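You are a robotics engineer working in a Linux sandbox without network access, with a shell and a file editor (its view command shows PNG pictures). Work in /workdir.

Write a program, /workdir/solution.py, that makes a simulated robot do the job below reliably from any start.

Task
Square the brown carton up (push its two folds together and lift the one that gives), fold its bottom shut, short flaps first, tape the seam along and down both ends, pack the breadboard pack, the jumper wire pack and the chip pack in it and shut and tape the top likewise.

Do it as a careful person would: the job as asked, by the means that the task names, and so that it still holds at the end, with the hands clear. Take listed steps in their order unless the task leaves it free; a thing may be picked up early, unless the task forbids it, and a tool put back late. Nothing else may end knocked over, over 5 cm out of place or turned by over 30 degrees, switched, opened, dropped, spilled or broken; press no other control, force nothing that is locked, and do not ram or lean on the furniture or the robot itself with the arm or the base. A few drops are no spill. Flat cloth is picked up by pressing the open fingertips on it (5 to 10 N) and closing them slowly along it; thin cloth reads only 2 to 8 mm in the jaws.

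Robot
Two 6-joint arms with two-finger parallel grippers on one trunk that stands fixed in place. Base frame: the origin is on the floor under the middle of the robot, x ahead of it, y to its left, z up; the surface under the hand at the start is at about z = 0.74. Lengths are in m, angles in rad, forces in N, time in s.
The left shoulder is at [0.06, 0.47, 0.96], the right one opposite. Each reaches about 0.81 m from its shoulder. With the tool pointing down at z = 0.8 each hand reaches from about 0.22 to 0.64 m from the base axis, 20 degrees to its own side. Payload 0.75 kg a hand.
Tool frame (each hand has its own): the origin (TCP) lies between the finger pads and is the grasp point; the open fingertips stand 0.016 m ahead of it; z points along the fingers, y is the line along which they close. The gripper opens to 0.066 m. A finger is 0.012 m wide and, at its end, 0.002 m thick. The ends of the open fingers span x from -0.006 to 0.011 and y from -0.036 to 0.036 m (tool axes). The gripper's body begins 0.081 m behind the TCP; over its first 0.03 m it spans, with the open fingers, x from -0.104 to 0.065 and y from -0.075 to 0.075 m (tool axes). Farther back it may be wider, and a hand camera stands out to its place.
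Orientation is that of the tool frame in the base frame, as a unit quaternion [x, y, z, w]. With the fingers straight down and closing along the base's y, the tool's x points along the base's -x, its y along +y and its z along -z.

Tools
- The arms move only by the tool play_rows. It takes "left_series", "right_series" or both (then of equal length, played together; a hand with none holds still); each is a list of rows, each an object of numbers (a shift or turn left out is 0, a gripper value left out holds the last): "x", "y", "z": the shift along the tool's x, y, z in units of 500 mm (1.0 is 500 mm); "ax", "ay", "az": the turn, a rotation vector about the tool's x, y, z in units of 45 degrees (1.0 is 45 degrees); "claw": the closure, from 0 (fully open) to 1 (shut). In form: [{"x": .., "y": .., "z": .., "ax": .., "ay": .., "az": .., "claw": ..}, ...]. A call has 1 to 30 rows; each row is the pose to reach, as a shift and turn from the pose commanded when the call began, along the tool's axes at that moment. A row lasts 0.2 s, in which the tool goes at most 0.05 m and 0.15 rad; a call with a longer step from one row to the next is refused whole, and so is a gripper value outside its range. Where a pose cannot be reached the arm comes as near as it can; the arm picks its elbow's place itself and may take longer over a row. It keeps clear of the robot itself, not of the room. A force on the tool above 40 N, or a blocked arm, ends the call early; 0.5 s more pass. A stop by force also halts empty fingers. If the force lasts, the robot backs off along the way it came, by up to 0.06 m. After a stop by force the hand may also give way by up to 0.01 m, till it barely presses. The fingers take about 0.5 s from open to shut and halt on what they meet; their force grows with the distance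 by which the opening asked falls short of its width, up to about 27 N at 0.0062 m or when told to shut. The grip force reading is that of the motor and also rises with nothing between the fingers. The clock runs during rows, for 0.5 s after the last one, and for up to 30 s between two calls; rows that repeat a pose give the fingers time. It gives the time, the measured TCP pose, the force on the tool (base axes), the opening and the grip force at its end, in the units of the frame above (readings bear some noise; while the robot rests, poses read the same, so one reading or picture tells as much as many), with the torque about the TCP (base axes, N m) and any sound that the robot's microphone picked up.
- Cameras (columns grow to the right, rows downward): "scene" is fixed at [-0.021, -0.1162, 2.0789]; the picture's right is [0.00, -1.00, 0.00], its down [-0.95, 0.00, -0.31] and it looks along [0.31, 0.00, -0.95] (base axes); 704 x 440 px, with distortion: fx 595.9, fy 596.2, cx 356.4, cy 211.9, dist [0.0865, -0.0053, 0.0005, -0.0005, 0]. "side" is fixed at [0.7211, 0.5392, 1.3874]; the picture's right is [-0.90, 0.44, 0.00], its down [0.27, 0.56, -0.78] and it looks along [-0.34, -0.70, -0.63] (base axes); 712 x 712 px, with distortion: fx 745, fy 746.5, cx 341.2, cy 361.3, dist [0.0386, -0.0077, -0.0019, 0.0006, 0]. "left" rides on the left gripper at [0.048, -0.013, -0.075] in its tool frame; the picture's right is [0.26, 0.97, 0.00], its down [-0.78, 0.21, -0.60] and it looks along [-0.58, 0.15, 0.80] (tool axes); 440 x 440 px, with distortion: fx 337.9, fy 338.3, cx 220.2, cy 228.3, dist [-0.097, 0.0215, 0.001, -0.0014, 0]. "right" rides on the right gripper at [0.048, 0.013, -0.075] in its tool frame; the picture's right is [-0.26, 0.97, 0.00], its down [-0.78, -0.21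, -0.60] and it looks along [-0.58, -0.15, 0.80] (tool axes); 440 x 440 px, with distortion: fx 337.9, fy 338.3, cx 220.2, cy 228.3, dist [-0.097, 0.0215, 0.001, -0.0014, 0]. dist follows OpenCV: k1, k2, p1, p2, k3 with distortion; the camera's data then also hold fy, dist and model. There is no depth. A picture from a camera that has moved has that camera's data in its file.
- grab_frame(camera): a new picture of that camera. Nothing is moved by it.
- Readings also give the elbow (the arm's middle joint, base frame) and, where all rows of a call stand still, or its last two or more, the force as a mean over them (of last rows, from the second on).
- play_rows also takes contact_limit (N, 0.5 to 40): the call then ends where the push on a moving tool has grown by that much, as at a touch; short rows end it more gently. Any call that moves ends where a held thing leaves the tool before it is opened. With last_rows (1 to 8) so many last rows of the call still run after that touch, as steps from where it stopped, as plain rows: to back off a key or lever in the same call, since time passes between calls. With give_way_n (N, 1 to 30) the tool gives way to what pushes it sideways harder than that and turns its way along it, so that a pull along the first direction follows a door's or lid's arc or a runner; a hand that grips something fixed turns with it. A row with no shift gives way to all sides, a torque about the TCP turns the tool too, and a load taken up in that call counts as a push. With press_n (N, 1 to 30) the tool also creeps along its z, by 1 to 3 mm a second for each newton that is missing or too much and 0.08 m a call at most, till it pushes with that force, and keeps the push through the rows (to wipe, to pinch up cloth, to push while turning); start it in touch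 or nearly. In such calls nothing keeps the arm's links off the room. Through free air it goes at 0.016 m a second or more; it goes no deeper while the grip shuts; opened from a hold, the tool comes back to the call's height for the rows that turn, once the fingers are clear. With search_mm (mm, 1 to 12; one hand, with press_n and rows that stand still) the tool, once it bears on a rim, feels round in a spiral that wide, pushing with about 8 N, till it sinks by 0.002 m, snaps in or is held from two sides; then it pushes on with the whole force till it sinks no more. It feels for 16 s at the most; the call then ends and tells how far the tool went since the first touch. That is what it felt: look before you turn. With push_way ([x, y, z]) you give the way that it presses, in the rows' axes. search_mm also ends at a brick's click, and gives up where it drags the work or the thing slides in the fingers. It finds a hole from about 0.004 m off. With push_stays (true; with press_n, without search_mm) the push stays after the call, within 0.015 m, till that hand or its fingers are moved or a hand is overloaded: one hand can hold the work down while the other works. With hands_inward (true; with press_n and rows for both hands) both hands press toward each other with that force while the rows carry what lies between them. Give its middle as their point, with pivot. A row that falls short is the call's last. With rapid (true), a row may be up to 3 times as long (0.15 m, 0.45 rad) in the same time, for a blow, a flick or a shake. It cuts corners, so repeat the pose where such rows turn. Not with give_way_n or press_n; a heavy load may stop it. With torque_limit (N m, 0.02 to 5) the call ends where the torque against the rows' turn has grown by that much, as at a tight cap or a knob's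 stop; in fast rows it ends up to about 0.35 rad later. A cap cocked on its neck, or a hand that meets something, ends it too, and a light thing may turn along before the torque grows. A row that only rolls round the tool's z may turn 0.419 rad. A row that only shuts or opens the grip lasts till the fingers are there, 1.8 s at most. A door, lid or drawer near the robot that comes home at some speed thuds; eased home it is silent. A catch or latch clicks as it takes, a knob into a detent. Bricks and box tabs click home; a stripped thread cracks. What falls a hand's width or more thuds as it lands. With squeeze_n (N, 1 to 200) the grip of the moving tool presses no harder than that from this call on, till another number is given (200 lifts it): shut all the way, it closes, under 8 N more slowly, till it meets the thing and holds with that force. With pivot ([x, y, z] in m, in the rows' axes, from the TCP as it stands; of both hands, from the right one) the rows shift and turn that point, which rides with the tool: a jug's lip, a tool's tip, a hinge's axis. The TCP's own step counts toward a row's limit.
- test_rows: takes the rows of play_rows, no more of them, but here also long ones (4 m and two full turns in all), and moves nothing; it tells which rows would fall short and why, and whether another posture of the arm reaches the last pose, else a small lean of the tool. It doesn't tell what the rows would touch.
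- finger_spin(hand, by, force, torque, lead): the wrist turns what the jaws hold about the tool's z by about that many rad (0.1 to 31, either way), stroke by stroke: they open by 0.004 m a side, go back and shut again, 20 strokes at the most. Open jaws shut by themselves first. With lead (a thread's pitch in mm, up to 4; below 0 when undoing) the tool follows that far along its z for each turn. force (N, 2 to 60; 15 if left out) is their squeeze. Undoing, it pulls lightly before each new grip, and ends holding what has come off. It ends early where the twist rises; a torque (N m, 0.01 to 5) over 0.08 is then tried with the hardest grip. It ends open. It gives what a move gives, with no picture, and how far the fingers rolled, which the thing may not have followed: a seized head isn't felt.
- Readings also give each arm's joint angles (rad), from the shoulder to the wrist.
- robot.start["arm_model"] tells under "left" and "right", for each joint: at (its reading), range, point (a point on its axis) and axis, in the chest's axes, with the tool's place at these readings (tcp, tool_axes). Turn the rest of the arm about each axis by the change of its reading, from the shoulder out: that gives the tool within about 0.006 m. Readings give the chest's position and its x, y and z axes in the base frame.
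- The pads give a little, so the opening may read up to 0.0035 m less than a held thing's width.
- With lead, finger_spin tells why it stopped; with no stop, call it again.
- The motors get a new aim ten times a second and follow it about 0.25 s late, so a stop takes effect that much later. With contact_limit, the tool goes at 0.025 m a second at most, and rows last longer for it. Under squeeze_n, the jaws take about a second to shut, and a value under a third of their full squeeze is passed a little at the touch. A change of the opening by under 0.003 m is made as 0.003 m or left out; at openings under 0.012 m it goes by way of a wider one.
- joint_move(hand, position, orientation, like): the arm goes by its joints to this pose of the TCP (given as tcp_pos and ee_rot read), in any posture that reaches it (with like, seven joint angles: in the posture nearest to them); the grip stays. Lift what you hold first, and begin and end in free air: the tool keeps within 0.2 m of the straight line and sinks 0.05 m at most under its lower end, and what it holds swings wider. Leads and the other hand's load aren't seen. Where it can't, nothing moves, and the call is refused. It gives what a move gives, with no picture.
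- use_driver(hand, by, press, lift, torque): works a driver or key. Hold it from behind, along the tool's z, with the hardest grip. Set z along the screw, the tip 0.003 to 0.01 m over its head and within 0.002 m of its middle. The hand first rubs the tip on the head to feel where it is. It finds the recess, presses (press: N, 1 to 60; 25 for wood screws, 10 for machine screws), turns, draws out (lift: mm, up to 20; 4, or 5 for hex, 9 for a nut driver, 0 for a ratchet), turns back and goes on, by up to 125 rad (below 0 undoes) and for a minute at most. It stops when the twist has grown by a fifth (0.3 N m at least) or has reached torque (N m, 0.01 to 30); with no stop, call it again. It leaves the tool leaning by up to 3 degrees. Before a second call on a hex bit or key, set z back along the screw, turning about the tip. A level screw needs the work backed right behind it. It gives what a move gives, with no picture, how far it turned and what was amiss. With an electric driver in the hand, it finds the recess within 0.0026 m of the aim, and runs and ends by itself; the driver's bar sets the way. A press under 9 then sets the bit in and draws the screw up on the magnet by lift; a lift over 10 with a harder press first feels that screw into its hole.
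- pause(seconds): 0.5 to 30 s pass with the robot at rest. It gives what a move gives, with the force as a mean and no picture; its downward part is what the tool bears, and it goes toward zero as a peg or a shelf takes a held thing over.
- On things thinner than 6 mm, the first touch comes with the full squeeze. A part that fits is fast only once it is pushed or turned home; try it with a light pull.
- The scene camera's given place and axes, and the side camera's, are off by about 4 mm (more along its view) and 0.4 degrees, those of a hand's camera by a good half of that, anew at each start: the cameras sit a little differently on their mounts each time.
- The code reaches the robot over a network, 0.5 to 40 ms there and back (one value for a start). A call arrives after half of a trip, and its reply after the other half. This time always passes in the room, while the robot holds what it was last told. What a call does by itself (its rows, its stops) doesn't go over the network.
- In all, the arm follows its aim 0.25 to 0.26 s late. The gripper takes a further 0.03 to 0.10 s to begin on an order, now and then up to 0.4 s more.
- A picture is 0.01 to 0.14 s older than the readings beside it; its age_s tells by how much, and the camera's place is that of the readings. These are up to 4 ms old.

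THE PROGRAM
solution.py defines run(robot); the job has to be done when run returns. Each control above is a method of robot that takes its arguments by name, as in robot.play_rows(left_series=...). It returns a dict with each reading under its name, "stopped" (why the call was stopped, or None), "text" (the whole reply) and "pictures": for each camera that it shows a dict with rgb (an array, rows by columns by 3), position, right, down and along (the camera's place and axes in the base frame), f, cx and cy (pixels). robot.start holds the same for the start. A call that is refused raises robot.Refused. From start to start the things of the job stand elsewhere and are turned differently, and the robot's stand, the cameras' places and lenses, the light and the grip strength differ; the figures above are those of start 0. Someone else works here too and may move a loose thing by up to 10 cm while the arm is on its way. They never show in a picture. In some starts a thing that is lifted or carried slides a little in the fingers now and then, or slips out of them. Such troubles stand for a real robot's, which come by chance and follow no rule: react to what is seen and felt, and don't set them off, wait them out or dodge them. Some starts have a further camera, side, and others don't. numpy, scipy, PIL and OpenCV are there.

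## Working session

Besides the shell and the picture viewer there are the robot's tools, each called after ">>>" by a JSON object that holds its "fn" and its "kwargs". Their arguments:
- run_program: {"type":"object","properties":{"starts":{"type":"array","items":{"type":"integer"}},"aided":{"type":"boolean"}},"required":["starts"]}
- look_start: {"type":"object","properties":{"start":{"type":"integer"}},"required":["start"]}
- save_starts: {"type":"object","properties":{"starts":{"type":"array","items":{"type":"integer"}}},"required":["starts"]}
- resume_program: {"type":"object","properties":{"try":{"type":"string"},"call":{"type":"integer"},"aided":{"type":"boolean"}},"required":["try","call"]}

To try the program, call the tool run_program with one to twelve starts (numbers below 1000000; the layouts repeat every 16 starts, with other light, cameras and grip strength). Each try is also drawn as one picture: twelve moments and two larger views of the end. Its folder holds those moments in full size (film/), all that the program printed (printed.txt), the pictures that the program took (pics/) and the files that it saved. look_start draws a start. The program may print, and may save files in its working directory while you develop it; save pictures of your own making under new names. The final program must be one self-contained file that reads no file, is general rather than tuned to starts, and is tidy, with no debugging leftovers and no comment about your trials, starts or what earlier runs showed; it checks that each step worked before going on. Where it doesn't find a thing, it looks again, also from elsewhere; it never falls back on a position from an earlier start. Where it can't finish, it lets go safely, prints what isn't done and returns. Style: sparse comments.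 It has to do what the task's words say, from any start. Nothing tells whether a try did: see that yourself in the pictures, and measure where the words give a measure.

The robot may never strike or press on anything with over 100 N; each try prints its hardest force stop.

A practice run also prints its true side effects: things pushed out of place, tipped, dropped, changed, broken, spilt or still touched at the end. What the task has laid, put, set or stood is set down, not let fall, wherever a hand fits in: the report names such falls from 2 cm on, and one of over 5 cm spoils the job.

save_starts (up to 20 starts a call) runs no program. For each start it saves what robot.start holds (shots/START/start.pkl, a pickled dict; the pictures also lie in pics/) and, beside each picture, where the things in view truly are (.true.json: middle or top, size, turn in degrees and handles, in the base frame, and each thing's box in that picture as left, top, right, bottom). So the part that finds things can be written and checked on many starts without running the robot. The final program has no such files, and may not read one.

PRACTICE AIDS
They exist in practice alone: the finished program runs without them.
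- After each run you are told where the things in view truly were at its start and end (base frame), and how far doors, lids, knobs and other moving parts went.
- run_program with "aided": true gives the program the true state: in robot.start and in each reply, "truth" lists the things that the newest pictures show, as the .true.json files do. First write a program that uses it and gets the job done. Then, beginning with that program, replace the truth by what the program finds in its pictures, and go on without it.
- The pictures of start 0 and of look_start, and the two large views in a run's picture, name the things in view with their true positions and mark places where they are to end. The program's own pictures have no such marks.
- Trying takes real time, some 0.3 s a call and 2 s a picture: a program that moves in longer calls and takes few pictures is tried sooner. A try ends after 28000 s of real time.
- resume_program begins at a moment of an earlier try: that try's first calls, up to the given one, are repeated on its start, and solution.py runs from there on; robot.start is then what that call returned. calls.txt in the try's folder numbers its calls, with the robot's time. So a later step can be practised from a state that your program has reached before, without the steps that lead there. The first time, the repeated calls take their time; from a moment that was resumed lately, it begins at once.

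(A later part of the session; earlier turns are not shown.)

```bash
cd /workdir && ls && wc -l p/*.py dev/*.py
```

```text
dev
mk
mm
p
pics
runs
shots
solution.py
start0
v
   135 p/a_geo.py
   227 p/b_arms.py
   204 p/c_eye.py
   161 p/d_look.py
   160 p/e_packs.py
   213 p/m_job.py
    60 p/z_dev.py
   128 dev/base.py
    17 dev/cal.py
    38 dev/calfit.py
    20 dev/calfit2.py
    42 dev/calv.py
    17 dev/camerr.py
    11 dev/crop.py
    17 dev/e1.py
    27 dev/e2.py
    24 dev/e3.py
    18 dev/e4.py
     3 dev/env.py
    28 dev/fit.py
    20 dev/g1.py
    35 dev/gun.py
     5 dev/hooks.py
    49 dev/kin.py
    13 dev/last.py
    23 dev/layouts.py
    17 dev/lg.py
   114 dev/mock.py
    16 dev/mont.py
    46 dev/s1.py
    22 dev/s2.py
    55 dev/sq.py
     5 dev/t.py
     5 dev/tail.py
    34 dev/util.py
    92 dev/x.py
    94 dev/x2.py
    36 dev/x3.py
     9 dev/x4.py
  2240 total
```

```bash
cd /workdir && cat p/a_geo.py p/b_arms.py
```

```text
import copy
import math
from itertools import product

import cv2
import numpy as np
from scipy import ndimage
from scipy.spatial import KDTree
from scipy.spatial.transform import Rotation as Rot

HANDS = ("left", "right")
SIDE = {"left": 1.0, "right": -1.0}
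TABLE, BENCH, PLATFORM = 0.74, 0.8, 0.83
DOWN = np.diag([-1.0, 1.0, -1.0])


def V(*a):
    return np.array(a, float)


X, Y, UP = V(1, 0, 0), V(0, 1, 0), V(0, 0, 1)


def unit(v):
    return np.asarray(v, float) / np.linalg.norm(v)


def rv(v):
    return Rot.from_rotvec(v).as_matrix()


def rlog(R):
    return Rot.from_matrix(R).as_rotvec()


def turn(axis, a):
    c, s = math.cos(a), math.sin(a)
    if axis == 0:
        return np.array([[1, 0, 0], [0, c, -s], [0, s, c]])
    if axis == 1:
        return np.array([[c, 0, s], [0, 1, 0], [-s, 0, c]])
    return np.array([[c, -s, 0], [s, c, 0], [0, 0, 1]])


def Rx(deg):
    return turn(0, math.radians(deg))


def Ry(deg):
    return turn(1, math.radians(deg))


def Rz(deg):
    return turn(2, math.radians(deg))


def cos(deg):
    return math.cos(math.radians(deg))


def sin(deg):
    return math.sin(math.radians(deg))


def tan(deg):
    return math.tan(math.radians(deg))


def frame(z, y):
    z = unit(z)
    y = unit(y - z * np.dot(y, z))
    return np.column_stack([np.cross(y, z), y, z])


def leaning(h, tilt):
    """The hand points down and leans out to its own side."""
    return Rx(-SIDE[h] * tilt) @ DOWN


# Arm kinematics

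SHOULDER = {"left": V(0.06, 0.47, 0.96), "right": V(0.06, -0.47, 0.96)}
UPPER, BENT, FORE, HAND = math.hypot(0.3, 0.06), math.atan2(0.06, 0.3), 0.3, 0.2
LIMITS = np.array([[-3.05, 3.05], [-1.81, 1.22], [0.04, 3.1], [-3.05, 3.05], [-1.83, 2.19], [-3.05, 3.05]])
TOOL0 = np.array([[0, 0, 1.0], [0, 1, 0], [-1, 0, 0]])


def joints_of(reply, h):
    q, s = reply[h + "_joint angles"], -SIDE[h]
    return V(s * q[0], q[1], q[3], s * q[4], q[5], s * q[6])


def chain(h, q):
    """The joints' axes, points on them, and the tool's pose."""
    R1 = turn(2, q[0])
    elbow = SHOULDER[h] + R1 @ turn(1, q[1]) @ V(0.06, 0, 0.3)
    R3 = R1 @ turn(1, q[1] + q[2] - math.pi / 2)
    wrist = elbow + R3[:, 0] * FORE
    R4 = R3 @ turn(0, q[3])
    R = R4 @ turn(1, q[4]) @ turn(0, q[5]) @ TOOL0
    axes = np.array([UP, R1[:, 1], R1[:, 1], R3[:, 0], R4[:, 1], R[:, 2]])
    points = np.array([SHOULDER[h], SHOULDER[h], elbow, wrist, wrist, wrist])
    return axes, points, wrist + R[:, 2] * HAND, R


def fk(h, q):
    return chain(h, q)[2:]


def postures(h, p, R):
    w = p - R[:, 2] * HAND - SHOULDER[h]
    r, d = math.hypot(w[0], w[1]), np.linalg.norm(w)
    if not 0.1 < d < UPPER + FORE - 1e-4:
        return []
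    q1 = math.atan2(w[1], w[0])
    q2 = math.atan2(r, w[2]) - math.acos((UPPER ** 2 + d * d - FORE ** 2) / (2 * UPPER * d)) - BENT
    q3 = math.acos((d * d - UPPER ** 2 - FORE ** 2) / (2 * UPPER * FORE)) + BENT
    M = (turn(2, q1) @ turn(1, q2 + q3 - math.pi / 2)).T @ R @ TOOL0.T
    return [V(q1, q2, q3, math.atan2(s * M[1, 0], -s * M[2, 0]), s * math.acos(np.clip(M[0, 0], -1, 1)),
              math.atan2(s * M[0, 1], s * M[0, 2])) for s in (1, -1)]


def ik(h, p, R, near):
    return min(postures(h, p, R), key=lambda q: np.abs(q - near).sum(), default=None)


def posture(h, p, R):
    """The joint angles for a pose, with the forearm rolled as little as its limits allow."""
    return min(postures(h, p, R), key=lambda q: (margin(q) < 0.05, abs(q[3]) - 0.7 * (q[4] > 0)), default=None)


def margin(q):
    return -9.0 if q is None else float(min((q - LIMITS[:, 0]).min(), (LIMITS[:, 1] - q).min()))


# Moving the arms

SAG = V(0, -0.0135, -0.0095, 0, 0, 0)
RUB = 0.85 * V(0.0027, 0.0115, 0.0095, 0.0035, 0.0035, 0.003)
STIFF = V(70, 225, 225, 70, 130, 9)


class Trouble(Exception):
    pass


def capped(v, most):
    return v * min(1.0, most / max(np.linalg.norm(v), 1e-9))


class Arm:
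    """What one arm is to do: its point `tip` (tool axes) belongs at `at`, turned as `R`, and pushes with `press`.
    `lead` and `twist` are small corrections learnt from the readings."""

    def __init__(self, side, reply):
        self.side = side
        self.offsets, self.base, self.tip = np.zeros(6), np.zeros(3), np.zeros(3)
        self.read(reply)
        self.restart(self.q)

    def restart(self, q):
        self.goal, self.drift = q, np.zeros(6)
        self.cmd, self.aim = fk(self.side, q - self.offsets), self.fk(q)
        self.at, self.R = self.aim[0] + self.aim[1] @ self.tip, self.aim[1]
        self.lead, self.twist, self.press, self.pressed = np.zeros((4, 3))
        self.yields = False

    def read(self, reply):
        h = self.side
        told = joints_of(reply, h)
        self.q = told + self.offsets
        self.tcp, self.axes = self.fk(self.q)
        self.tcp = self.tcp + reply[h + "_tcp_pos"] - fk(h, told)[0]
        self.push = -V(*reply[h + "_contact_force"])
        self.width = reply[h + "_width"]

    def fk(self, q):
        p, R = fk(self.side, q)
        return p + self.base, R

    def posture(self, p, R):
        return posture(self.side, p - self.base, R)

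    def margin(self, q):
        return -9.0 if q is None else min(margin(q), margin(q - self.offsets))

    @property
    def pos(self):
        return self.tcp + self.axes @ self.tip

    def use(self, tip):
        self.at = self.at + self.R @ (tip - self.tip)
        self.lead = self.lead + (rv(self.twist) - np.eye(3)) @ self.R @ (tip - self.tip)
        self.tip = tip

    def pose(self):
        R = rv(self.twist) @ self.R
        return self.at + self.lead - R @ self.tip, R

    def order(self, p, R, press):
        """The command that brings the soft joints to this pose against sag, friction and the push."""
        q = ik(self.side, p - self.base, R, self.goal)
        if self.margin(q) < 0.03 or np.abs(q - self.goal).max() > 0.9:
            raise Trouble(f"the {self.side} arm cannot reach {np.round(p, 3)}")
        self.drift = np.clip(self.drift + (q - self.goal) / 0.002, -1, 1)
        self.goal, self.aim, self.pressed = q, (p, R), press
        axes, points = chain(self.side, q)[:2]
        bend = np.cross(axes, p - self.base + R @ self.tip - points) @ press / STIFF
        return fk(self.side, q - self.offsets + SAG + RUB * self.drift + bend)

    def trim(self, by_force=True, gain=0.7, most=0.007):
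        """Correct by the last reading: by the place, and along the push by the force."""
        miss, along = self.at - self.pos, np.zeros(3)
        if self.yields:
            way = unit(self.press)
            lack = ((self.pressed - self.push) @ way) * (0.0017 - 0.0011 * way[2] ** 2) * by_force
            along = way * np.clip(self.lead @ way + gain * np.clip(lack, -0.012, 0.012), -0.03, 0.03)
            self.lead, miss = self.lead - way * (self.lead @ way), miss - way * (miss @ way)
        self.lead = along + capped(self.lead + gain * miss, most)
        self.twist = capped(self.twist + gain * rlog(self.R @ self.axes.T), 0.04)

    def rebase(self):
        """Take the place reached as the aim, with the command unchanged."""
        self.lead, self.at = self.lead + self.at - self.pos, self.pos

    def relax(self):
        self.at = self.pos
        self.lead, self.twist, self.press = np.zeros((3, 3))


class Arms:
    def __init__(self, robot):
        self.robot = robot
        self.arm = {h: Arm(h, robot.start) for h in HANDS}
        self.left, self.right = self.arm["left"], self.arm["right"]

    def take(self, reply):
        self.reply = reply
        for a in self.arm.values():
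            a.read(reply)

    def play(self, paths, **options):
        """paths: hand -> one (position, axes, claw) for each row. False if the robot stopped."""
        n = max(map(len, paths.values()))
        trial = {h: copy.copy(self.arm[h]) for h in paths}
        orders = {h: [] for h in paths}
        for k in range(n):
            legs, parts = {}, 1
            for h, a in trial.items():
                p, R, claw = paths[h][min(k, len(paths[h]) - 1)]
                (p0, R0), a.cmd = a.cmd, a.order(p, R, a.pressed + (a.press - a.pressed) / min(n - k, max(3 - k, 1)))
                legs[h] = (p0, R0, a.cmd[0] - p0, rlog(R0.T @ a.cmd[1]), claw)
                parts = max(parts, math.ceil(np.linalg.norm(legs[h][2]) / 0.048), math.ceil(np.linalg.norm(legs[h][3]) / 0.145))
            for h, (p0, R0, shift, spin, claw) in legs.items():
                orders[h] += [(p0 + shift * s, R0 @ rv(spin * s), claw) for s in np.arange(1, parts + 1) / parts]
        n = max(map(len, orders.values()))
        for i in range(0, n, 30):
            series = {}
            for h, path in orders.items():
                a = self.arm[h]
                p0, R0 = a.cmd
                rows = series[h + "_series"] = []
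                for p, R, claw in path[i:i + 30]:
                    step = np.r_[R0.T @ (p - p0) / 0.5, rlog(R0.T @ R) / (math.pi / 4)]
                    rows.append(dict(zip(("x", "y", "z", "ax", "ay", "az"), map(float, step))))
                    if claw is not None:
                        rows[-1]["claw"] = float(claw)
                a.cmd, a.goal, a.aim, a.drift, a.pressed = (p, R), trial[h].goal, trial[h].aim, trial[h].drift, trial[h].pressed
            self.take(self.robot.play_rows(**series, **options))
            if self.reply["stopped"]:
                for h in paths:
                    self.arm[h].restart(self.arm[h].q)
                return False
        return True

    def go(self, ways, step=0.035, hold=0, **options):
        """ways: hand -> waypoint or list of them, each (place, axes, claw); None keeps. Hands go in step."""
        ways = {h: w if isinstance(w, list) else [w] for h, w in ways.items()}
        paths = {h: [] for h in ways}
        last = {h: self.arm[h].aim for h in ways}
        for k in range(max(map(len, ways.values()))):
            legs, n = {}, 1
            for h, way in ways.items():
                a = self.arm[h]
                at, R, claw = (*way[min(k, len(way) - 1)], None, None, None)[:3]
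                a.at, a.R = a.at if at is None else at, a.R if R is None else R
                (p0, R0), (p1, R1) = last[h], a.pose()
                legs[h] = (p0 + R0 @ a.tip, p1 + R1 @ a.tip, R0, rlog(R0.T @ R1), claw)
                far = max(np.linalg.norm(p1 - p0), np.linalg.norm(legs[h][1] - legs[h][0]))
                n = max(n, math.ceil(far / step), math.ceil(np.linalg.norm(legs[h][3]) / min(0.11, 6 * step)))
                last[h] = (p1, R1)
            for h, (t0, t1, R0, spin, claw) in legs.items():
                for s in np.arange(1, n + 1) / n:
                    R = R0 @ rv(spin * s)
                    paths[h].append((t0 + (t1 - t0) * s - R @ self.arm[h].tip, R, claw))
        return self.play({h: path + path[-1:] * hold for h, path in paths.items()}, **options)

    def steer(self, ways, push={}, brace={}, step=0.02, by_force=True, **options):
        """Like go, after a correction by the last reading. push: hand -> force that it is to keep up,
        brace: hand -> force that it is to bear in its place."""
        for h in ways:
            a = self.arm[h]
            a.press, a.yields = push.get(h, brace.get(h, np.zeros(3))), h in push
            a.trim(by_force)
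        return self.go(ways, step, **options)

    def settle(self, hands=HANDS, within=0.0015, push={}, tries=4):
        for _ in range(tries):
            off = []
            for h in hands:
                a = self.arm[h]
                miss = a.at - a.pos
                if h in push:
                    way = unit(push[h])
                    miss += way * ((np.linalg.norm(push[h]) - a.push @ way) * 0.0008 - miss @ way)
                off.append(np.linalg.norm(miss))
            if max(off) < within:
                return
            self.steer({h: () for h in hands}, push)

    def feel(self, hands, way=-UP, force=5.0, far=0.04, step=0.003):
        """Creep on till each hand bears on something; gives the places, None for no touch."""
        rest = {h: self.arm[h].push @ way for h in hands}
        found = {}
        for _ in range(math.ceil(far / step)):
            self.go({h: (self.arm[h].at + way * step,) for h in hands if h not in found})
            found.update({h: self.arm[h].pos for h in hands if h not in found and self.arm[h].push @ way > rest[h] + force})
            if len(found) == len(hands):
                break
        return {h: found.get(h) for h in hands}

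    def swing(self, goals, hold=0):
        """Go by the joints through free air. goals: hand -> (place, axes, claw)."""
        spans, n = {}, 1
        for h, goal in goals.items():
            a = self.arm[h]
            a.relax()
            a.at, a.R, claw = (*goal, None)[:3]
            q0, q1 = a.goal, a.posture(*a.pose())
            if a.margin(q1) < 0.03:
                raise Trouble(f"the {h} arm cannot reach {np.round(a.at, 3)}")
            spans[h] = (q0, q1, claw)
            poses = [fk(h, q0 + (q1 - q0) * s) for s in np.linspace(0, 1, 21)]
            for (p0, R0), (p1, R1) in zip(poses, poses[1:]):
                n = max(n, math.ceil(20 * np.linalg.norm(p1 - p0) / 0.04), math.ceil(20 * np.linalg.norm(rlog(R0.T @ R1)) / 0.12))
        paths = {}
        for h, (q0, q1, claw) in spans.items():
            poses = [self.arm[h].fk(q0 + (q1 - q0) * min(k / n, 1)) for k in range(n + hold + 1)]
            lowest = min(poses[0][0][2], poses[-1][0][2])
            paths[h] = [(V(*p[:2], max(p[2], lowest)), R, claw) for p, R in poses[1:]]
        return self.play(paths)

    def travel(self, h, p, R):
        """A joint move of the TCP, which also sets the commanded pose anew."""
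        a, s = self.arm[h], -SIDE[h]
        q = a.posture(p, R) - a.offsets
        p, R = fk(h, q)
        self.take(self.robot.joint_move(hand=h, position=list(map(float, p)),
                                        orientation=list(map(float, Rot.from_matrix(R).as_quat())),
                                        like=list(map(float, (s * q[0], q[1], 0, q[2], s * q[3], q[4], s * q[5])))))
        a.tip = np.zeros(3)
        a.restart(q + a.offsets)
```

```bash
cd /workdir && cat p/c_eye.py p/d_look.py
```

```text
# Seeing: things are told by their tint (log red/green, log blue/green) and placed by their outline against the table

TINT = {"table": V(-0.24, -0.28), "bench": V(-0.04, 0.07), "card": V(0.27, -0.45), "roll": V(0.45, -0.9),
        "red": V(0.8, -0.25), "blue": V(-0.4, 0.35), "green": V(-0.7, -0.6)}
RANGE = {"table": ((-0.42, -0.45), (-0.1, -0.12)), "bench": ((-0.15, -0.04), (0.04, 0.19)),
         "card": ((0.17, -0.7), (0.42, -0.33)), "roll": ((0.33, -2), (0.75, -0.74)),
         "red": ((0.7, -0.6), (3, 0.2)), "blue": ((-2, 0.24), (-0.2, 2)), "green": ((-3, -2), (-0.55, -0.42))}
CUBE = np.array([[a, b, c] for a in (-0.5, 0.5) for b in (-0.5, 0.5) for c in (-0.5, 0.5)])
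CELL, BLEED = 0.002, 0.3
GRID = np.dstack(np.meshgrid(np.arange(0.12, 0.78, CELL), np.arange(-0.7, 0.7, CELL), indexing="ij"))


def grown(mask, n):
    return cv2.dilate(mask.astype(np.uint8), cv2.getStructuringElement(cv2.MORPH_ELLIPSE, (2 * n + 1, 2 * n + 1))) > 0


class View:
    def __init__(self, picture, cast=0.0):
        self.p = V(*picture["position"])
        self.R = Rot.from_matrix(np.column_stack([picture[k] for k in ("right", "down", "along")])).as_matrix()
        self.f = picture["f"]
        self.K = np.array([[self.f, 0, picture["cx"]], [0, picture.get("fy", self.f), picture["cy"]], [0, 0, 1]])
        self.dist = V(*picture.get("dist", [0] * 5))
        self.rgb = cv2.GaussianBlur(np.asarray(picture["rgb"], np.float32), (0, 0), 0.7) + 4
        self.tint = np.log(self.rgb[..., ::2] / self.rgb[..., 1:2]) - cast
        table = self.mask("table")
        more = np.median(self.tint[table], 0) - TINT["table"] if table.mean() > 0.08 else 0.0
        self.tint, self.cast = self.tint - more, cast + more

    def moved(self, R, shift):
        """The same picture, with the camera turned about its middle and shifted."""
        view = copy.copy(self)
        view.R, view.p = R @ self.R, self.p + shift
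        return view

    def mask(self, kind):
        low, high = RANGE[kind]
        return ndimage.binary_opening(((self.tint > low) & (self.tint < high)).all(-1), np.ones((2, 2)))

    def ideal(self, pixels):
        """Pixels as directions (x, y, 1) in the camera's axes."""
        if not len(pixels):
            return np.zeros((0, 2))
        return cv2.undistortPoints(np.asarray(pixels, float).reshape(-1, 1, 2), self.K, self.dist).reshape(-1, 2)

    def flat(self, points):
        local = (points - self.p) @ self.R
        return local[..., :2] / np.maximum(local[..., 2:], 0.02)

    def pixels(self, points):
        xy = self.flat(points)
        r2 = np.minimum((xy ** 2).sum(-1, keepdims=True), 1.5)
        return xy * (1 + self.dist[0] * r2 + self.dist[1] * r2 ** 2) * np.diag(self.K)[:2] + self.K[:2, 2]

    def at_height(self, xy, z):
        rays = np.c_[xy, np.ones(len(xy))] @ self.R.T
        return self.p + rays * ((z - self.p[2]) / np.minimum(rays[:, 2:], -0.01))

    def plan(self, kind, z):
        """The mask of this kind on the grid, as if all lay at the height z."""
        pixels = self.pixels(np.dstack([GRID, np.full(GRID.shape[:2], z)])).astype(np.float32)
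        return cv2.remap(self.mask(kind).astype(np.uint8), pixels, None, cv2.INTER_NEAREST) > 0

    def outline(self, kind, ground="table"):
        way = TINT[kind] - TINT[ground]
        level = (self.tint - TINT[ground]) @ way / (way @ way) - 0.5
        both = grown(self.mask(kind), 2) & grown(self.mask(ground), 2)
        found = []
        for dx, dy in ((1, 0), (0, 1)):
            ahead = np.roll(level, (-dy, -dx), (0, 1))
            y, x = np.nonzero((both & (level * ahead < 0))[:-1, :-1])
            part = level[y, x] / (level[y, x] - ahead[y, x])
            found.append(np.c_[x + dx * part, y + dy * part])
        return self.ideal(np.vstack(found))

    def gaps(self, outline, parts):
        """How far, in pixels, each point of an outline lies outside a model made of convex parts."""
        gaps = np.full(len(outline), 9.0)
        for corners in self.flat(parts):
            hull = corners[cv2.convexHull(corners.astype(np.float32), returnPoints=False)[:, 0]]
            sides = np.roll(hull, -1, 0) - hull
            normals = sides[:, ::-1] * (1, -1) / (np.hypot(*sides.T)[:, None] + 1e-12)
            gaps = np.minimum(gaps, (normals @ outline.T - (normals * hull).sum(1)[:, None]).max(0))
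        return gaps * self.f - BLEED

    def traced(self, corners, outline):
        """The share of a convex part's edge along which the outline runs."""
        hull = cv2.convexHull(self.flat(corners).astype(np.float32))[:, 0]
        sides = np.roll(hull, -1, 0) - hull
        edge = np.vstack([p + side * np.linspace(0, 1, 1 + min(int(np.hypot(*side) * self.f / 2), 300), False)[:, None]
                          for p, side in zip(hull, sides)])
        return (KDTree(outline).query(edge)[0] * self.f < 2).mean() if len(outline) else 0.0


def blobs(mask, join=0):
    """The grid points of each patch in a mask, the largest first."""
    labels, n = ndimage.label(grown(mask, join))
    return sorted((GRID[(labels == k + 1) & mask] for k in range(n)), key=len, reverse=True)


def rectangle(points):
    """The middle, the sides and the long side's turn of the smallest rectangle round the points."""
    middle, sides, angle = cv2.minAreaRect(points.astype(np.float32))
    return V(*middle), V(max(sides), min(sides)), angle + 90 * (sides[0] < sides[1])


def wrapped(angle, period=180):
    return (angle + period / 2) % period - period / 2


def sightings(views, model, gate, ground="table"):
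    """For each view and kind, the outline within `gate` metres of the model's."""
    found = []
    for k, view in enumerate(views):
        for kind, parts in model.items():
            outline = view.outline(kind, ground)
            near = np.abs(view.gaps(outline, parts)) < gate * view.f / np.linalg.norm(parts.mean((0, 1)) - view.p)
            found.append((k, kind, outline[near][::1 + near.sum() // 300]))
    return found


def misfit(views, seen, model):
    return np.concatenate([views[k].gaps(outline, model[kind]) for k, kind, outline in seen])


def fitted(views, model, start, doubt, gate=0.02, ground="table"):
    """The values that make the model's outline fit the views, and how many points agree."""
    seen = sightings(views, model(*start), gate, ground)
    values = solve(lambda x: misfit(views, seen, model(*x)), V(*start), V(*doubt))
    return values, int((np.abs(misfit(views, seen, model(*values))) < 1.5).sum())


def block(middle, axes, size):
    return middle + CUBE * size @ axes.T


def solve(errors, start, doubt, scales=(12, 6, 3, 2, 1, 1, 1)):
    """A robust fit. errors(x) gives pixels; doubt is how far each value may be from its start."""
    x, ones = np.zeros(len(start)), np.eye(len(start))
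    for scale in scales:
        e = errors(start + x * doubt)
        slopes = np.array([errors(start + (x + 0.002 * one) * doubt) - e for one in ones]) / 0.002
        step = np.zeros(len(x))
        for _ in range(4):
            weighed = slopes * 0.2 / (scale ** 2 + (e + step @ slopes) ** 2)
            step = -np.linalg.solve(weighed @ slopes.T + ones, weighed @ e + x)
        x += step
    return start + x * doubt


# The things

LONG, SHORT, HIGH, FLAP, BOARD = 0.2, 0.14, 0.101, 0.07, 0.0037
SLOT = 0.004


def carton(middle, axes, shear=90, bottom=(0, 0, 0, 0), top=(0, 0, 0, 0)):
    """Its twelve panels. axes: from bottom to top, along the long walls, from the front wall to the back one.
    Flap angles go front, right, back, left."""
    slant = SHORT * V(0, -cos(shear), sin(shear)) / 2
    corners = [Y * LONG / 2 - slant, -Y * LONG / 2 - slant, -Y * LONG / 2 + slant, Y * LONG / 2 + slant]
    parts = []
    for k in range(4):
        side = corners[(k + 1) % 4] - corners[k]
        width, along = np.linalg.norm(side), unit(side)
        out = V(0, -along[2], along[1])
        centre = corners[k] + side / 2 + out * BOARD / 2
        parts.append(block(centre, np.array([X, along, out]).T, (HIGH, width, BOARD)))
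        for end, angle in ((-X, bottom[k]), (X, top[k])):
            way, face = end * cos(angle) - out * sin(angle), out * cos(angle) + end * sin(angle)
            hinge = centre + end * (HIGH / 2 + 0.001 - BOARD * (k % 2))
            parts.append(block(hinge + way * FLAP / 2, np.array([way, along, face]).T, (FLAP, width - 2 * SLOT, BOARD)))
    return middle + np.array(parts) @ axes.T


def lying(x, y, yaw, shear=2.2):
    """The carton on its front wall, whose middle is at x, y."""
    W = Rz(yaw)
    return {"card": carton(V(x, y, TABLE + BOARD) + W @ V(0, -cos(shear), sin(shear)) * SHORT / 2, W, shear)}


PACKS = {"breadboard pack": ("blue", V(0.092, 0.057, 0.02)), "jumper wire pack": ("red", V(0.086, 0.044, 0.026)),
         "chip pack": ("green", V(0.064, 0.042, 0.024))}


class Pack:
    """A pack as it lies: its middle, its turn, and its length, width and height."""

    def __init__(self, name, middle, yaw, size):
        self.name, self.middle, self.yaw, self.size = name, middle, yaw, size
        self.ground = middle[2] - size[2] / 2

    def depth(self, points):
        """How far the points are inside it."""
        return (self.size / 2 - np.abs((points - self.middle) @ Rz(self.yaw))).min(-1)


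def gun(x, y, yaw):
    """The lying tape gun's roll, whose middle is at x, y, and its handle."""
    roll = [V(0.054 * cos(a), 0.054 * sin(a), z) for a in range(0, 360, 10) for z in (0.005, 0.054)]
    handle = block(V(-0.1243, -0.0258, 0.0295), np.eye(3), (0.128, 0.021, 0.028))
    return {kind: V(x, y, TABLE) + np.array([part]) @ Rz(yaw).T for kind, part in (("roll", roll), ("red", handle))}


# Looking for things, and learning the errors of the arms and cameras

REST = {"left": V(0.24, 0.27, 1.06), "right": V(0.24, -0.45, 1.06)}
EYE = V(0.048, 0, -0.075)
SIGHT = unit(V(-0.42, 0, 0.91))
SURVEY = {"left": (V(0.3, 0.1, TABLE), V(0.5, 0.1, TABLE), V(0.4, -0.1, TABLE), V(0.36, 0.42, BENCH)),
          "right": (V(0.4, -0.48, TABLE), V(0.3, -0.3, TABLE), V(0.45, -0.2, TABLE))}
ARM_DOUBT = np.r_[0.02, 0.007, 0.01, 0.06, 0.06, 0.06, [0.003] * 3, [0.004] * 3, [0.002] * 3]


def tour(postures, start, n):
    """n postures that differ much from each other, in a short order."""
    apart = lambda a, b: np.linalg.norm((a - b) * (2, 2, 2, 1, 1, 0.7))
    chosen, way = postures[:1], [start]
    while len(chosen) < min(n, len(postures)):
        chosen.append(max(postures, key=lambda q: min(apart(q, other) for other in chosen)))
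    while chosen:
        way.append(chosen.pop(int(np.argmin([apart(q, way[-1]) for q in chosen]))))
    return way[1:]


class Seeing(Arms):
    def __init__(self, robot):
        super().__init__(robot)
        self.errors = {"left": np.zeros(15), "right": np.zeros(15), "scene": np.zeros(6)}
        self.cast = {}

    def rest(self, hands=HANDS):
        for h in hands:
            self.arm[h].use(np.zeros(3))
        self.swing({h: (REST[h], DOWN, 0) for h in hands})

    def raw(self, camera):
        view = View(self.robot.grab_frame(camera=camera)["pictures"][camera], self.cast.get(camera, 0.0))
        self.cast[camera] = view.cast
        return camera, view, joints_of(self.reply, camera) if camera in HANDS else None

    @staticmethod
    def base_shift(h, errors):
        """The readings are nearly right with the arm straight ahead."""
        ahead = posture(h, V(0.4, SHOULDER[h][1], 0.85), DOWN)
        return errors[6:9] + fk(h, ahead)[0] - fk(h, ahead + errors[:6])[0]

    def corrected(self, camera, view, q, errors):
        """errors of a hand: joint offsets, base shift, camera turn, camera shift; else turn and shift."""
        if q is None:
            return view.moved(rv(errors[:3]), errors[3:])
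        (p0, R0), (p1, R1) = fk(camera, q), fk(camera, q + errors[:6])
        place = p1 + self.base_shift(camera, errors) + R1 @ (R0.T @ (view.p - p0) + errors[12:])
        return view.moved(R1 @ rv(errors[9:12]) @ R0.T, place - view.p)

    def look(self, camera="scene"):
        return self.corrected(*self.raw(camera), self.errors[camera])

    def vantages(self, h, target, distances=(0.3,)):
        """Postures, in free air, from which the hand's camera sees the target; the upright ones first."""
        a, found = self.arm[h], []
        for tilt, pitch, spin, far in product((10, 25, 40, 55), (0, -20, 20), (0, 40, -40, 80, -80, 120, -120), distances):
            R = Rx(-SIDE[h] * tilt) @ Ry(pitch) @ Rz(-SIDE[h] * spin) @ DOWN
            p = target - R @ (EYE + SIGHT * far)
            q, wrist = a.posture(p, R), p - R[:, 2] * HAND
            if (a.margin(q) > 0.25 and q[4] > 0.35 and abs(q[3]) < 1.7 and 0.2 < p[0] < 0.52 and p[2] > 0.87
                    and min(p[1], wrist[1]) > -0.52 and (R @ SIGHT)[2] < -0.6):
                found.append(q)
        return found

    def peer(self, h, q):
        self.arm[h].use(np.zeros(3))
        self.swing({h: (*self.arm[h].fk(q), 0)}, hold=2)

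    def search(self, what, spot, hands=HANDS):
        """spot(view) finds the thing or gives None. Looks from above first, then with the hands."""
        found = spot(self.look())
        for h in hands:
            if found is not None:
                break
            for target in SURVEY[h]:
                for q in self.vantages(h, target)[:found is None]:
                    self.peer(h, q)
                    found = spot(self.look(h))
                    found = spot(self.look()) if found is None else found
            self.rest([h])
        if found is None:
            raise Trouble(f"the {what} is not to be seen")
        return found

    @staticmethod
    def spot_flat(view):
        for points in blobs(view.plan("card", TABLE + 0.01), 2)[:1]:
            middle, sides, angle = rectangle(points)
            if np.abs(sides - (0.34, 0.24)).max() < 0.05:
                yaw = wrapped(angle - 90)
                return fitted([view], lying, (*middle + Rz(yaw)[:2, 1] * SHORT / 2, yaw), (0.02, 0.02, 5))[0]

    @staticmethod
    def spot_gun(view):
        handles = view.plan("red", TABLE + 0.04)
        for points in blobs(view.plan("roll", TABLE + 0.05) & (GRID[..., 0] < 0.66), 2)[:2]:
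            if len(points) > 700:
                (x, y), _ = cv2.minEnclosingCircle(points[np.linalg.norm(points - np.median(points, 0), axis=1) < 0.07].astype(np.float32))
                red = np.c_[GRID[handles] - (x, y), np.zeros(handles.sum())]
                covered = lambda yaw: (np.abs(red @ Rz(yaw) - V(-0.125, -0.026, 0)) < (0.06, 0.015, 1)).all(1).sum()
                yaw = max(range(-180, 180, 5), key=covered)
                pose = fitted([view], gun, (x, y, yaw), (0.02, 0.02, 10))[0]
                if min(view.traced(parts[0], view.outline(kind)) for kind, parts in gun(*pose).items()) > 0.35:
                    return pose

    @staticmethod
    def spot_pack(view, name):
        kind, size = PACKS[name]
        best, found = 0.0, None
        for ground, z in (("table", TABLE), ("bench", BENCH)):
            around = view.plan(ground, z)
            for points in blobs(view.plan(kind, z + size[2]), 7)[:4]:
                middle, sides, yaw = rectangle(points)
                ring = np.abs(np.linalg.norm(GRID - middle, axis=2) - size[0] * 0.7) < 0.01
                if len(points) < 60 or sides[0] > size[0] + 0.04 or around[ring].mean() < 0.3:
                    continue
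                for lie in (size, size[[0, 2, 1]], size[[1, 2, 0]]):
                    model = lambda x, y, turn: {kind: block(V(x, y, z + lie[2] / 2), Rz(turn), lie)[None]}
                    for start in (yaw, yaw + 90):
                        (x, y, turn), _ = fitted([view], model, (*middle, start), (0.015, 0.015, 20), 0.03, ground)
                        score = view.traced(model(x, y, turn)[kind][0], view.outline(kind, ground)) * (1 if lie is size else 0.8)
                        if score > best:
                            best, found = score, Pack(name, V(x, y, z + lie[2] / 2), turn, lie)
                    if best > 0.6:
                        break
        return found if best > 0.4 else None

    def calibrate(self):
        """Both hands look at the flat carton from many sides; what makes all views agree is the errors."""
        for _ in range(3):
            flat = self.search("flat carton", self.spot_flat)
            middle = V(*flat[:2], TABLE) - Rz(flat[2])[:, 1] * SHORT / 2
            shots = []
            for h in HANDS:
                for q in tour(self.vantages(h, middle + SIDE[h] * Y * 0.05, (0.23, 0.31)), self.arm[h].q, 9):
                    self.peer(h, q)
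                    shots.append(self.raw(h))
                self.rest([h])
            shots.append(self.raw("scene"))
            again = self.spot_flat(self.corrected(*shots[-1], self.errors["scene"]))
            if again is None or np.abs((again - flat) / (0.004, 0.004, 1)).max() > 1:
                continue
            parts = lambda x: {"left": x[3:18], "right": x[18:33], "scene": x[33:]}
            views = lambda x: [self.corrected(*shot, parts(x)[shot[0]]) for shot in shots]
            x, doubt = np.r_[flat, np.zeros(36)], np.r_[0.02, 0.02, 3, ARM_DOUBT, ARM_DOUBT, [0.007] * 3, [0.005] * 3]
            seen = sightings(views(x), lying(*flat), 0.06)
            x = solve(lambda x: misfit(views(x), seen, lying(*x[:3])), x, doubt, (40, 30, 20, 12, 6, 3, 2, 1, 1, 1))
            good = (np.abs(misfit(views(x), seen, lying(*x[:3]))) < 1.5).mean()
            note(self, "cal", shots, x, good)
            if good > 0.7:
                self.errors = parts(x)
                for h, a in self.arm.items():
                    a.offsets, a.base = self.errors[h][:6], self.base_shift(h, self.errors[h])
                    a.read(self.reply)
                    self.travel(h, REST[h], DOWN)
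                return x[:3]
        raise Trouble("the cameras do not agree on where the carton is")
```

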